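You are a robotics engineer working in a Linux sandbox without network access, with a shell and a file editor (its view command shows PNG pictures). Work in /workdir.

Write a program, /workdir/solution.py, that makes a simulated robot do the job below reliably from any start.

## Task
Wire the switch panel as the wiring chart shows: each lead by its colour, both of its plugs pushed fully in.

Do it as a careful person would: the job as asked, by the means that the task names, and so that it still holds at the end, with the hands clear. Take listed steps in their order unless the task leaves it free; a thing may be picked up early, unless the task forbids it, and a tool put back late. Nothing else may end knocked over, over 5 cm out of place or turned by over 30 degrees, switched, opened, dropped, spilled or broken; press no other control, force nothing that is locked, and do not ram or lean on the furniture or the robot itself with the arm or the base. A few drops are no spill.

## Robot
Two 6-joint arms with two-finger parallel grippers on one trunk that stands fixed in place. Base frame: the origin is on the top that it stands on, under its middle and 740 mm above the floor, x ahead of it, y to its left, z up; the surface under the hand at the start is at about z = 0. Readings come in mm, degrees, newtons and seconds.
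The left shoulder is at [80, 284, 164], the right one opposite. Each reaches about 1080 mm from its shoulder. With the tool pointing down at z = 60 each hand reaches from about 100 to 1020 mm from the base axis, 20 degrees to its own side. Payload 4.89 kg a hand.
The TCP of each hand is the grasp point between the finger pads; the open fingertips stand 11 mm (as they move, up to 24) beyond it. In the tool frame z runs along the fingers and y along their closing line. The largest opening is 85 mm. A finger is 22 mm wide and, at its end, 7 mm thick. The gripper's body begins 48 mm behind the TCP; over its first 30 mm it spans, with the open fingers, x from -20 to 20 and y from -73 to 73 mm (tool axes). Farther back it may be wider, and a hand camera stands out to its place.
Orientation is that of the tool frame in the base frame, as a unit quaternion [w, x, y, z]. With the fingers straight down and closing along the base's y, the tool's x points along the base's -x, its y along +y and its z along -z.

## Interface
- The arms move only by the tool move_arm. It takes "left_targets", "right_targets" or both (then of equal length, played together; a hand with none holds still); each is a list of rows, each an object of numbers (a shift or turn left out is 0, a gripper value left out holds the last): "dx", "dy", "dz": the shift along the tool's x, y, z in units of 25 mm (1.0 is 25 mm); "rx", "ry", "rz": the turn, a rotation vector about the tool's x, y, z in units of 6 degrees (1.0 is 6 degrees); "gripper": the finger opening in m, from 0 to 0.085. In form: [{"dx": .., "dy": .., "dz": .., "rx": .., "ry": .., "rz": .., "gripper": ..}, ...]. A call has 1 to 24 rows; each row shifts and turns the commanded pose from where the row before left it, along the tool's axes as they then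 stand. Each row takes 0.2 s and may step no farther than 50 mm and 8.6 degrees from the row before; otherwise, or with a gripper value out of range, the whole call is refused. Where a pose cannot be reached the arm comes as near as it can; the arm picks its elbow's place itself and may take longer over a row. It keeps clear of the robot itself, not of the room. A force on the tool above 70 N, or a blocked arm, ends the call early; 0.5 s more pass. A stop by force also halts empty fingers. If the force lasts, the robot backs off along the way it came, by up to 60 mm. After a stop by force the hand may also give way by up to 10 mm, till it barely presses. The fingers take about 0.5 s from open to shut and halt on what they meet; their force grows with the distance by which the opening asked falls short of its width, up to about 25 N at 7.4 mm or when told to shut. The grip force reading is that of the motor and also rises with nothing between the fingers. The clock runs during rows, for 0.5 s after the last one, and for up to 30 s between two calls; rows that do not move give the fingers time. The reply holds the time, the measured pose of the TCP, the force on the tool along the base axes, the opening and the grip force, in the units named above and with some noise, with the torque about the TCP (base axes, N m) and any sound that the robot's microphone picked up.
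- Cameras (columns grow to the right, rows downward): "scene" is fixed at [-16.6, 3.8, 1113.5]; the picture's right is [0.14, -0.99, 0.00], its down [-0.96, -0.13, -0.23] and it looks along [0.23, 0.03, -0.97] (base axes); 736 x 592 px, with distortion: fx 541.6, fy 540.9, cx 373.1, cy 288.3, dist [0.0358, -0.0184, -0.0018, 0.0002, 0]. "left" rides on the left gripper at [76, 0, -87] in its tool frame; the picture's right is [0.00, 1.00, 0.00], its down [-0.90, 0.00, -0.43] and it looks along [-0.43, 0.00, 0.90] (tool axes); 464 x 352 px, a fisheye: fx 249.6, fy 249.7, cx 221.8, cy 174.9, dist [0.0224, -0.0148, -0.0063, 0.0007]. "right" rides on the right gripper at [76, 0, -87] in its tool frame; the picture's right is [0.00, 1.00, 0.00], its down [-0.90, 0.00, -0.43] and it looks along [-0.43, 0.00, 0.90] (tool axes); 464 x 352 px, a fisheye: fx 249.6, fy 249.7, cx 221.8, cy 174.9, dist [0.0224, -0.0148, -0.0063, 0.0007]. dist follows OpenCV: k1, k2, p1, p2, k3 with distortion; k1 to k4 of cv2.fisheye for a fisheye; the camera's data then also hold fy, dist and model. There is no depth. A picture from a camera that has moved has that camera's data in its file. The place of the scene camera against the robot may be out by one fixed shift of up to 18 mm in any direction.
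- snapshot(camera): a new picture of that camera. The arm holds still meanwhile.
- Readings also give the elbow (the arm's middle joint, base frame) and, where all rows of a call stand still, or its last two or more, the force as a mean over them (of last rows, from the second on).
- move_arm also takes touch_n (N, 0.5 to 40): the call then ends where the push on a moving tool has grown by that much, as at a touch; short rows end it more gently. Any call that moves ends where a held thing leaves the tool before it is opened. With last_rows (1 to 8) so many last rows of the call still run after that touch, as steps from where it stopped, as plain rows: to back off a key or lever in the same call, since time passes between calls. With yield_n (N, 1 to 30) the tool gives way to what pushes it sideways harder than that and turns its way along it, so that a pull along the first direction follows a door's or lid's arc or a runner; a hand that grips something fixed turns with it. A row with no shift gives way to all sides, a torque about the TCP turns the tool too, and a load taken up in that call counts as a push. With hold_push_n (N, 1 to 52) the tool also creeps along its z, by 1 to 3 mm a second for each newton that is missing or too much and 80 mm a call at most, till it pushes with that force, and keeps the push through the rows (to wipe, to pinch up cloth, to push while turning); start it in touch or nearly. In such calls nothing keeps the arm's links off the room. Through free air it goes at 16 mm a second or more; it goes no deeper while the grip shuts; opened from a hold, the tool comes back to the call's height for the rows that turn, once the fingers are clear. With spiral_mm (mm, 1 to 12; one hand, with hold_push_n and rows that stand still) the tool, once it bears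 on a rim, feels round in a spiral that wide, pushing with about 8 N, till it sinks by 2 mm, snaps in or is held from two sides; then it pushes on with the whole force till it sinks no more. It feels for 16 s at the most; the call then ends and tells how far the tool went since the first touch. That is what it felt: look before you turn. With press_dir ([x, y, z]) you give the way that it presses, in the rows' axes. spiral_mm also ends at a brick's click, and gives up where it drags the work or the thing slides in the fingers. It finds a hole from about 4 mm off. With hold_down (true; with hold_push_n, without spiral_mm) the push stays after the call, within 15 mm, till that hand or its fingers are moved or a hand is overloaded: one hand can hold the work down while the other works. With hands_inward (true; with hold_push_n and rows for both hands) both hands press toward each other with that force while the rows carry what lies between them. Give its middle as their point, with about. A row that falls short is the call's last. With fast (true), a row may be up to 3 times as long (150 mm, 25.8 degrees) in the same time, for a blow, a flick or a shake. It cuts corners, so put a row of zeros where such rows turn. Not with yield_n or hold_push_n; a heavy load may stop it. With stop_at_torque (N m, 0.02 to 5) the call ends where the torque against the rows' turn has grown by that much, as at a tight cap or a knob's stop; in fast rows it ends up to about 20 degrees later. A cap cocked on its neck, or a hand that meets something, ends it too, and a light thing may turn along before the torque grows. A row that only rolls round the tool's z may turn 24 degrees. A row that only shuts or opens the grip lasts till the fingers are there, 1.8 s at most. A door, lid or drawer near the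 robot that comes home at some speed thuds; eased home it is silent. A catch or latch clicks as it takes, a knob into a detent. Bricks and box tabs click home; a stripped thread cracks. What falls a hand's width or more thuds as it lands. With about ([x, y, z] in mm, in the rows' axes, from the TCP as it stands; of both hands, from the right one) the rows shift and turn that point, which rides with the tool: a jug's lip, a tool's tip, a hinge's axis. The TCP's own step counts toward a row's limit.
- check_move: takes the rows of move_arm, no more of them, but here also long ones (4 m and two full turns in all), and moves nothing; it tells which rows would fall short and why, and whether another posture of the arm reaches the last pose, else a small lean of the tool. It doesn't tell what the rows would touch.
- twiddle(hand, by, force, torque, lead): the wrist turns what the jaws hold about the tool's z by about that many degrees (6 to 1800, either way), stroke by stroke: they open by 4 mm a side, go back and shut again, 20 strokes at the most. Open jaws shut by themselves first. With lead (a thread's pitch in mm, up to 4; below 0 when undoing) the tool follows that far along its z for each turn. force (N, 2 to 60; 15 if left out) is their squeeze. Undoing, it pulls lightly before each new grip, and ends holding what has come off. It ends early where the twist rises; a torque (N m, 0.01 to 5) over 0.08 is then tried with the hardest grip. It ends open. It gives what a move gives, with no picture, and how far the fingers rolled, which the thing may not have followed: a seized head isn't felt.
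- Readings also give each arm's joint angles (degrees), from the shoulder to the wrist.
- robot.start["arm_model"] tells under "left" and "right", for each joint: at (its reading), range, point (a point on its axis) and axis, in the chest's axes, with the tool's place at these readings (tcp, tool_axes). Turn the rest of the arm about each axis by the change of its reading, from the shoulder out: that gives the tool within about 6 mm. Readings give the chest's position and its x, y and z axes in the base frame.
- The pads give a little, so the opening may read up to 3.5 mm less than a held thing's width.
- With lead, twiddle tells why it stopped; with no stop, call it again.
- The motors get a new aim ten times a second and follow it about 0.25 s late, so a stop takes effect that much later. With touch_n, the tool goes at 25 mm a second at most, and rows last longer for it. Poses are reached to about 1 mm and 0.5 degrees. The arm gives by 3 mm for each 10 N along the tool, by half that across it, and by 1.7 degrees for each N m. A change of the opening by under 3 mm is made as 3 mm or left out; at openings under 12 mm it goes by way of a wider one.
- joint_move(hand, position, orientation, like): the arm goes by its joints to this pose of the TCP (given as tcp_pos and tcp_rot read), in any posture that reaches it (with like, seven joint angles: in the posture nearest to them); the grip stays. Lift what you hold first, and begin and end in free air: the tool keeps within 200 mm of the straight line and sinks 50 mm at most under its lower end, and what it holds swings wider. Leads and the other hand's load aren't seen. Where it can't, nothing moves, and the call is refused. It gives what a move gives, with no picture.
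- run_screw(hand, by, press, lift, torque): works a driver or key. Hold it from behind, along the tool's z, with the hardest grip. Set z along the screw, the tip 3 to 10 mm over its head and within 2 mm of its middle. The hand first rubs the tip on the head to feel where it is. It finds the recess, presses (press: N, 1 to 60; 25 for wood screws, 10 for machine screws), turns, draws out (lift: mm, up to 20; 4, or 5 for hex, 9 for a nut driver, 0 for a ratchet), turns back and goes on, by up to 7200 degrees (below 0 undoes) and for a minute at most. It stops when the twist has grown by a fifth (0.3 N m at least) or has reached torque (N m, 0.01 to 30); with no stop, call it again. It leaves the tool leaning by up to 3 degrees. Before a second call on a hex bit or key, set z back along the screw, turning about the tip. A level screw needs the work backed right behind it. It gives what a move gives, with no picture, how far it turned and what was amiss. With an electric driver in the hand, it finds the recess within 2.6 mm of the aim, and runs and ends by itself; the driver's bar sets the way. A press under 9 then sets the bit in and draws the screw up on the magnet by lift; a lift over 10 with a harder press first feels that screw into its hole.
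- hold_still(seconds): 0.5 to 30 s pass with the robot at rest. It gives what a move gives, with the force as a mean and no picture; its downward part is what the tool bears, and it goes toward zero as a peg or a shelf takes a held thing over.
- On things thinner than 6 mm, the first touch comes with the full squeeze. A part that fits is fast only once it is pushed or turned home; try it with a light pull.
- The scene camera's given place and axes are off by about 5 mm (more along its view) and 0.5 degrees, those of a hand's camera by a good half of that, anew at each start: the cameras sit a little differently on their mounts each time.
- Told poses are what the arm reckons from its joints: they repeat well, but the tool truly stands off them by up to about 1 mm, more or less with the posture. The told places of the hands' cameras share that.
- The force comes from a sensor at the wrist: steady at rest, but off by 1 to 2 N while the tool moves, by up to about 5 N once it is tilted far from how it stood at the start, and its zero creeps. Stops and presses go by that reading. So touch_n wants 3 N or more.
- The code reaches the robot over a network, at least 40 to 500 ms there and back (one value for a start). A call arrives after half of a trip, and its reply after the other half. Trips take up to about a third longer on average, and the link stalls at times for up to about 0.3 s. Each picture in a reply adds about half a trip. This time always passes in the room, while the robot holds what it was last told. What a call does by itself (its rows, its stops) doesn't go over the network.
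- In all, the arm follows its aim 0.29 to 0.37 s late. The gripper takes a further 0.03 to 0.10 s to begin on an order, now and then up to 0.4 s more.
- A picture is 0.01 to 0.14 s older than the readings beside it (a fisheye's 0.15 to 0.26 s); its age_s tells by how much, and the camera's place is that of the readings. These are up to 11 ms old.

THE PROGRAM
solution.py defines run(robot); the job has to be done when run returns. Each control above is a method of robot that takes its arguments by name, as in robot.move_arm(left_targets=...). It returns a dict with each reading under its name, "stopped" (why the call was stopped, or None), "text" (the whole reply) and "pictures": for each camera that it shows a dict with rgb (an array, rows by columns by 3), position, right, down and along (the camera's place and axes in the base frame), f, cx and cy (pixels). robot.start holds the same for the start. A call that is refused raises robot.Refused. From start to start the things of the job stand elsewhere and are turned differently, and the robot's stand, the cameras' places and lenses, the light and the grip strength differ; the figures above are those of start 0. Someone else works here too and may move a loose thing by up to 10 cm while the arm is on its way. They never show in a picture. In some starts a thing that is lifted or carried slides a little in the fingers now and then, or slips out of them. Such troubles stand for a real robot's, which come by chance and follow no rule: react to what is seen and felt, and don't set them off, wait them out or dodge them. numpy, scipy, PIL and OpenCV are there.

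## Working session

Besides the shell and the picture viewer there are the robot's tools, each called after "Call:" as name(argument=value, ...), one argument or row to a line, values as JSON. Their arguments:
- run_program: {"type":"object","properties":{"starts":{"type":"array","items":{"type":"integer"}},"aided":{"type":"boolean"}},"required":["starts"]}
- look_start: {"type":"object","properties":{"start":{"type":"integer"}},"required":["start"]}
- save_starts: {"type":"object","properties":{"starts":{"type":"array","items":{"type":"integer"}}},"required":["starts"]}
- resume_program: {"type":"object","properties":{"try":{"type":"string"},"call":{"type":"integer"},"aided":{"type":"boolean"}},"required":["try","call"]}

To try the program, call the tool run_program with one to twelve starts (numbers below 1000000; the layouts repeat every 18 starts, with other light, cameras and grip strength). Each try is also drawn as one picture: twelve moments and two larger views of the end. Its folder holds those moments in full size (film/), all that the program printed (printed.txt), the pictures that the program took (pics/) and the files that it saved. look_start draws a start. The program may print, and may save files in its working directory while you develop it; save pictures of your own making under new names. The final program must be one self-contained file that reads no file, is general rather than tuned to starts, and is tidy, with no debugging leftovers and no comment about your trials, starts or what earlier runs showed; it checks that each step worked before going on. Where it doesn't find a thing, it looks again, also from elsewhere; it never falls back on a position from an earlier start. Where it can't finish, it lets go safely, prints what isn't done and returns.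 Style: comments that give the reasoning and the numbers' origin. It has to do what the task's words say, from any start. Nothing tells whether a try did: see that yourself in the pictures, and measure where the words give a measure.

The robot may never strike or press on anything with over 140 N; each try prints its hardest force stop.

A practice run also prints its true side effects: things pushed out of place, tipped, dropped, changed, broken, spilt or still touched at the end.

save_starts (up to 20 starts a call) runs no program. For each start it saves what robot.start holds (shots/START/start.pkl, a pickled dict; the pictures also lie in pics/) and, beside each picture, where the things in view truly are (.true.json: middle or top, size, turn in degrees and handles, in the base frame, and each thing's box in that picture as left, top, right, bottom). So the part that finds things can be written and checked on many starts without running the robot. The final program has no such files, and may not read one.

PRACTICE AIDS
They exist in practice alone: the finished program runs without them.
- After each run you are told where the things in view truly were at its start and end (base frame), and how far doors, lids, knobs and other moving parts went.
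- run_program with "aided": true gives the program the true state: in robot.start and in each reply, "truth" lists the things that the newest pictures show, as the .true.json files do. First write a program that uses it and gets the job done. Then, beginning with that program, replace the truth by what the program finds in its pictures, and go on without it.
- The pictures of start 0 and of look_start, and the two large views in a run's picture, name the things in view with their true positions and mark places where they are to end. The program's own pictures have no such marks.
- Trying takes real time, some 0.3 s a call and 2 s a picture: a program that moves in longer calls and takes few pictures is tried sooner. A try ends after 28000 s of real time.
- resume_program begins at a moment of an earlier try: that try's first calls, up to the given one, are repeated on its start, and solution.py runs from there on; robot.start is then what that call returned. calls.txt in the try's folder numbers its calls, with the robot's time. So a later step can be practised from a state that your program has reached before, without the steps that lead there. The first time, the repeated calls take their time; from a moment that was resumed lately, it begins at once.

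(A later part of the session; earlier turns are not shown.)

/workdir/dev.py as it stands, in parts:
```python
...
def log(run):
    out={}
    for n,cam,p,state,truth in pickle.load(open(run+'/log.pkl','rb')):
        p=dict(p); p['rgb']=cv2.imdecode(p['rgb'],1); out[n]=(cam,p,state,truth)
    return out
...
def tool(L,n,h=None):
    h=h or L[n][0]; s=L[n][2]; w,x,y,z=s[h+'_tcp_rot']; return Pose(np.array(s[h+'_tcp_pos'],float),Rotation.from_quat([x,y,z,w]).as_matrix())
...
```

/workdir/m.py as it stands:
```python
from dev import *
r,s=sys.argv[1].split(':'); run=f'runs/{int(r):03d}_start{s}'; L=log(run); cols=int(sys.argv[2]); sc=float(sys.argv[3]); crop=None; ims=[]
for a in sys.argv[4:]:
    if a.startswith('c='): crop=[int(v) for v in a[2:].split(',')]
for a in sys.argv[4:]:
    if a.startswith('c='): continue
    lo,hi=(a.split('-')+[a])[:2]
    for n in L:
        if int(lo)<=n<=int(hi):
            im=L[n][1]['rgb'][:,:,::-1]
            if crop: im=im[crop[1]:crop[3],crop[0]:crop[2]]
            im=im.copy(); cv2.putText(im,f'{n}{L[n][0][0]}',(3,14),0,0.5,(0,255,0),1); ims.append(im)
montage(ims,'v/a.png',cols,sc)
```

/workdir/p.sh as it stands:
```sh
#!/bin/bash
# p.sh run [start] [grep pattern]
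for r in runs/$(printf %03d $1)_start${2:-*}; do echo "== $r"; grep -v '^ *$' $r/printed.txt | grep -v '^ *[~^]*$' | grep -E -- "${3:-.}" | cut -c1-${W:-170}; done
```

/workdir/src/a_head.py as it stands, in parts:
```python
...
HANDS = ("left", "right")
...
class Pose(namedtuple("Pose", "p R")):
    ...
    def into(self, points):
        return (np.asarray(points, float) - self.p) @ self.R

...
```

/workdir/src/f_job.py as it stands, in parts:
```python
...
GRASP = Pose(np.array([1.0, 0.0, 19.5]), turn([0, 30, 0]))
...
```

```bash
cd /workdir; W=250 ./p.sh 12
```

```text
== runs/012_start1
#79 hover 136.00 [0.5 1.3 15.0] [-0.10 -0.20 0.20] False
#80 in 138.30 [0.9 1.3 8.8] [2.1 -0.9 4.8] False
#81 wig 142.90 [1.3 0.6 2.5] [-1.8 0.1 20.9] False
["left joints allow a turn about the tool's z of: [100.0, -240.0]"]
#82 wig 147.40 [1.0 0.2 0.6] [-2.0 0.0 21.4] True
#83        TRUE d=[-0.35 0.86 -0.77] tilt 2 yaw 90.0
#89       heard: pop
#91 pull [12.5 3.3 -6.1 -12.7 -5.5 -2.2 -0.8 -0.9]
#92        TRUE d=[-0.19 0.23 -0.66] tilt 2 yaw 90.0
#94 hover 160.50 [1.2 -1.2 15.1] [0.00 0.10 -0.20] False
#95 in 162.90 [0.9 0.0 8.6] [-1.3 4.1 3.8] False
#96 wig 167.40 [1.1 -0.3 0.4] [-4.3 5.3 22.5] True
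["left joints allow a turn about the tool's z of: [100.0, -240.0]", 'heard: snap']
#97 wig 172.00 [1.1 -0.3 0.4] [-4.5 5.6 22.2] False
#98        TRUE d=[-0.40 0.41 -0.55] tilt 0 yaw 90.0
#105       heard: pop
#106 pull [13.0 3.8 -4.8 -11.3 -12.8 -4.4 -0.4 -0.5]
#107        TRUE d=[-0.56 0.64 -0.27] tilt 1 yaw 90.0
#109 hover 184.90 [2.0 0.2 15.1] [-0.20 0.10 -0.70] False
#110 in 187.20 [1.6 -0.2 7.7] [-4.7 -1.0 4.3] False
#111 wig 191.80 [1.2 -0.3 0.4] [-9.3 0.2 22.2] True
["left joints allow a turn about the tool's z of: [100.0, -240.0]", 'heard: snap']
#112 wig 196.30 [1.2 -0.3 0.4] [-9.4 -0.2 22.0] False
#113        TRUE d=[-0.54 0.43 -0.56] tilt 0 yaw 90.0
#120       heard: pop
#121 pull [12.9 3.7 -5.0 -13.1 -5.3 -4.6 -1.0 -0.7]
#122        TRUE d=[-0.90 0.07 -0.38] tilt 0 yaw 90.0
#124 hover 209.20 [0.6 2.2 15.1] [0.10 0.60 -0.50] False
#125 in 211.60 [0.6 2.0 14.3] [-4.8 2.9 20.3] False
#126 wig 216.10 [1.2 -0.1 -0.1] [-3.0 -6.0 20.6] True
["left joints allow a turn about the tool's z of: [100.0, -240.0]", 'heard: snap']
#127 wig 220.70 [1.2 -0.0 -0.2] [-4.2 -6.0 23.8] False
#128        TRUE d=[-0.48 0.14 -0.01] tilt 0 yaw 90.0
#134       heard: pop
#136 pull [14.6 5.2 -3.9 -12.7 -6.0 -2.5 0.4 -0.9]
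#137        TRUE d=[-0.11 -0.05 -0.72] tilt 0 yaw 90.0
#139 hover 233.50 [-1.7 -0.1 15.6] [0.10 -0.20 -0.40] False
#140 in 235.90 [-1.6 0.1 14.1] [-4.8 2.4 17.8] False
#141 wig 240.40 [-1.3 0.3 14.1] [-6.2 2.5 23.4] False
["left joints allow a turn about the tool's z of: [100.0, -240.0]"]
#142 wig 245.00 [-1.3 0.2 14.0] [-5.9 3.2 23.6] False
#143        TRUE d=[-0.04 -0.07 -0.16] tilt 1 yaw 90.0
#151 pull [14.4 5.6 -0.3 -0.9 -0.7 -1.1 -0.8 -0.8]
#152        TRUE d=[0.17 0.20 0.31] tilt 1 yaw 90.0
end at 255.9 
```

```bash
cd /workdir; ls runs | tail -3; ./p.sh 10 '[024]' 'catch|fit ' | grep -A3 -E '^==|#60 catch|#5[34][0-9] catch' | grep -v '#4[1-6] '; ./p.sh 10 1 | awk '/#25[0-9]|#26[0-9]|#27[0-5]|#3[5-7][0-9]/' | grep -v ' fit '; python3 m.py 10:0 3 1 56-63 c=100,60,364,300; cp v/a.png v/b.png; python3 m.py 10:2 3 1 56-63 c=100,60,364,300; python3 -c "
import cv2,numpy as np
cv2.imwrite('v/a.png',np.vstack([cv2.imread('v/b.png'),cv2.imread('v/a.png')]))"
```

```text
010_start4
011_start1
012_start1
== runs/010_start0
--
#60 catch left rough [-5.0 -20.0 0.0] [-0.44 -0.60 -0.67] TRUE d=[2.4 8.3 -0.3] tilt 14 yaw 132.0
#60   fit [-3.1 -20.4 -4.0] [-0.02 -0.03 -1.00] 58.82 0.84 TRUE d=[0.1 8.2 4.0] tilt 14 yaw 132.0
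#63   fit [-5.4 -13.1 -1.1] [-0.01 0.45 -0.89] 64.81 2.01 TRUE d=[-0.6 1.4 1.0] tilt 14 yaw 133.0
    self.catch(colour, hand, station)
--
== runs/010_start2
--
#60 catch left rough [-10.0 0.0 5.0] [0.03 -0.10 -0.99] TRUE d=[-1.0 -2.2 -3.0] tilt 11 yaw 132.0
#60   fit [-10.8 -0.8 3.8] [0.01 -0.21 -0.98] 43.91 0.02 TRUE d=[-0.2 -1.3 -1.8] tilt 11 yaw 132.0
    self.catch(colour, hand, station)
  File "solution.py", line 878, in catch
== runs/010_start4
--
#547 catch right rough [-2.5 10.0 -5.0] [-0.21 -0.96 0.21] TRUE d=[-2.3 7.1 1.8] tilt 17 yaw 139.0
#547   fit [-5.5 17.6 -8.7] [-0.74 -0.60 -0.30] 23.80 1.45 TRUE d=[1.3 -0.9 6.0] tilt 17 yaw 139.0
    self.catch(colour, hand, station)
  File "solution.py", line 878, in catch
#260 catch left rough [-10.0 12.5 17.5] [-0.32 -0.86 -0.41] TRUE d=[4.3 -21.6 -20.1] tilt 14 yaw 132.0
#269   width 0.00 [0.4 -0.4 19.8] [0.07 0.13 -0.15] TRUE d=[-0.6 -34.6 -27.4] tilt 14 yaw 132.0
#269 carry 25.00 {'left': 'MAINS N', 'right': 'BOARD N'} (89.96 -0.04) 70.71
#275 plug_in left MAINS N (MAINS N BOARD M2) [-0.06 0.15 -0.07 -0.13] TRUE d=[31.4 -112.8 -48.4] tilt 71 yaw 97.0
#350 catch left rough [-5.0 -2.5 0.0] [-0.07 -0.08 -0.99] 
#358   width 11.80 [0.9 -0.2 18.9] [0.09 -0.04 -0.17] 
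#358 swap 59.54
#369 catch right rough [12.5 5.0 2.5] [-0.09 0.19 -0.98] 
#377   width 11.80 [1.5 0.1 19.0] [0.08 0.15 0.04] 
#377 carry 25.00 {'left': 'BOARD M2', 'right': 'MOTOR B'} (-0.05 -90.05) 70.45
#379       STOP stopped in row 4 (right hand): the held thing left the tool; the commanded pose is now the measured one
```

View /workdir/v/a.png

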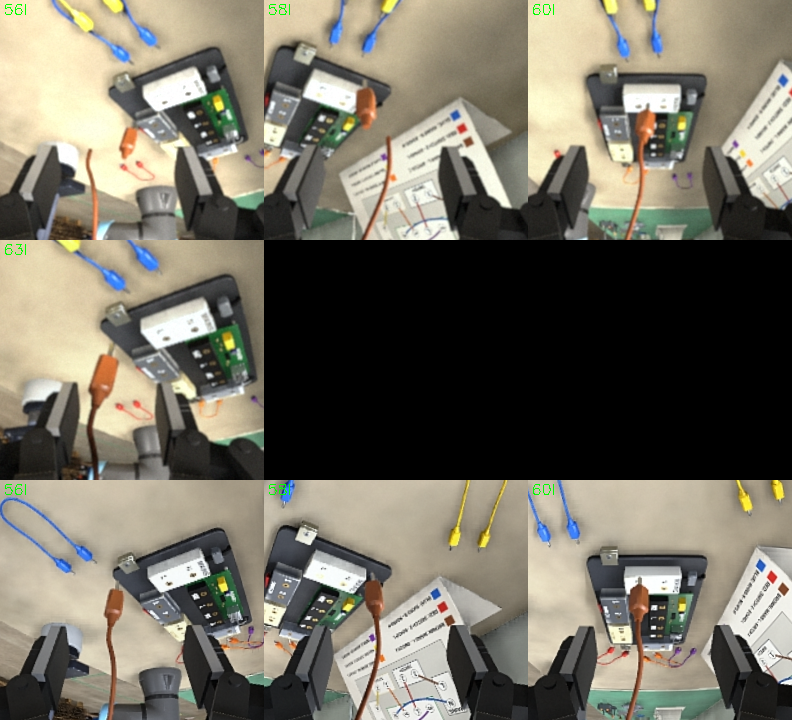

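```bash
cd /workdir; cat > inhand.py <<'E'
from dev import *
for run in sorted(glob.glob(f'runs/{int(sys.argv[1]):03d}_start*')):
    L=log(run); print(run)
    for h in HANDS:
        o=[]; last=None
        for n,(cam,p,s,t) in L.items():
            if not t or not 9<s[h+'_gripper_width']<16: continue
            T=tool(L,n,h); c=[(T.into(x['centre']),x) for x in t if 'plug' in x['name']]
            if not c: continue
            q,x=min(c,key=lambda a:np.linalg.norm(a[0]-GRASP.p))
            if np.linalg.norm(q-GRASP.p)>20 or x['tilt']>60: continue
            exp=np.degrees(np.arccos(-(T.R@GRASP.R)[2,2]))
            if x['name']!=last: o.append('\n   '+x['name'][:3]); last=x['name']; k=0
            k+=1
            if k<=3: o.append('#%d(%.1f %.1f %.1f t%d/%.0f)'%(n,*q,x['tilt'],exp))
        print(' ',h,*o)
E
python3 inhand.py 10 | tail -32; python3 m.py 10:4 6 2.2 49 69 73 92 145 165 170 184 262 283 362 381 c=180,155,270,265
```

```text
runs/010_start0
  left
  right 
   bro #49(2.2 -0.2 21.8 t3/3) #56(2.2 -0.5 21.1 t30/30) #58(2.2 -0.6 21.2 t30/30)
runs/010_start1
  left 
   bro #69(1.7 0.0 20.0 t13/13) #73(2.1 0.3 20.4 t3/0) #76(2.6 -0.6 20.8 t3/0) 
   yel #162(1.1 -0.4 20.2 t13/13) #167(1.2 0.4 19.6 t0/1) #170(1.5 -0.2 19.1 t0/1)
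  right 
   bro #49(1.4 0.5 21.3 t4/5) #57(1.6 0.1 21.6 t31/30) #59(1.6 0.0 21.6 t31/30) 
   yel #143(1.2 -0.7 21.1 t3/5) #150(2.0 -0.3 21.6 t32/30) #152(2.0 -0.3 21.6 t32/30) 
   blu #249(2.0 -0.7 21.4 t4/4) #256(2.0 0.2 21.6 t30/30) #258(2.0 0.1 21.6 t30/30)
runs/010_start2
  left
  right 
   bro #49(1.0 -0.0 19.3 t3/4) #56(1.0 0.2 20.3 t31/30) #58(1.0 0.2 19.3 t31/30)
runs/010_start4
  left 
   bro #69(2.1 0.2 21.8 t13/12) #73(2.7 0.2 21.9 t1/0) #76(2.6 0.3 21.3 t2/0) 
   yel #165(0.6 -0.0 21.6 t14/14) #170(0.8 -0.2 22.3 t1/1) #173(1.4 -0.4 22.1 t1/1) 
   blu #257(1.4 0.1 20.9 t12/14) #262(1.0 -0.5 22.2 t2/1) #265(1.8 0.3 21.7 t2/1) 
   red #435(1.8 0.6 21.0 t5/6) #442(2.0 -0.4 21.3 t30/30) #444(1.1 0.5 21.3 t30/30) 
   ora #536(1.9 0.2 21.9 t4/3) #543(1.4 -0.0 21.5 t29/30) #545(1.4 -0.0 21.4 t29/30)
  right 
   bro #49(2.7 0.2 21.1 t3/4) #57(1.4 0.2 21.7 t31/30) #59(1.4 0.2 21.7 t31/30) 
   yel #146(0.9 0.8 21.8 t3/2) #153(0.9 0.6 21.4 t29/30) #155(1.8 0.7 22.4 t29/30) 
   blu #238(2.4 0.3 21.5 t5/5) #245(2.6 0.1 22.4 t28/30) #247(2.6 0.1 22.4 t28/30) 
   pur #362(2.6 0.7 23.5 t1/0) 
   red #454(1.4 0.3 20.5 t14/14) #459(1.6 -0.4 20.2 t1/0) #462(1.7 -0.4 20.1 t1/0)
```

View /workdir/v/a.png

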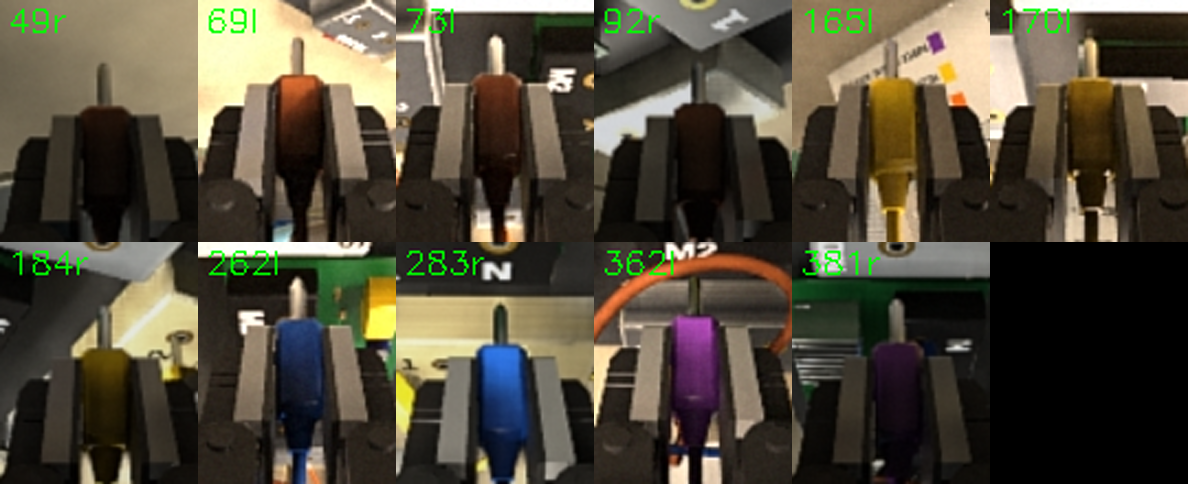

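```bash
cd /workdir; python3 - <<'E'
from dev import *
L=log('runs/010_start4'); print([(n,L[n][0][0]) for n in L if 350<n<520])
E
python3 m.py 10:4 3 1 362 381 459 478 503-508
```

```text
[(352, 'r'), (354, 'r'), (357, 'r'), (362, 'l'), (365, 'l'), (379, 'l'), (381, 'r'), (384, 'r'), (399, 'r'), (403, 'l'), (404, 'r'), (406, 'l'), (407, 'r'), (412, 'r'), (423, 'l'), (425, 'l'), (427, 'l'), (430, 'l'), (432, 'l'), (435, 'l'), (442, 'r'), (444, 'r'), (446, 'r'), (449, 'r'), (451, 'r'), (454, 'r'), (459, 'l'), (462, 'l'), (476, 'l'), (478, 'r'), (481, 'r'), (500, 'r'), (504, 'l'), (505, 'r'), (507, 'l'), (508, 'r'), (513, 'r')]
```

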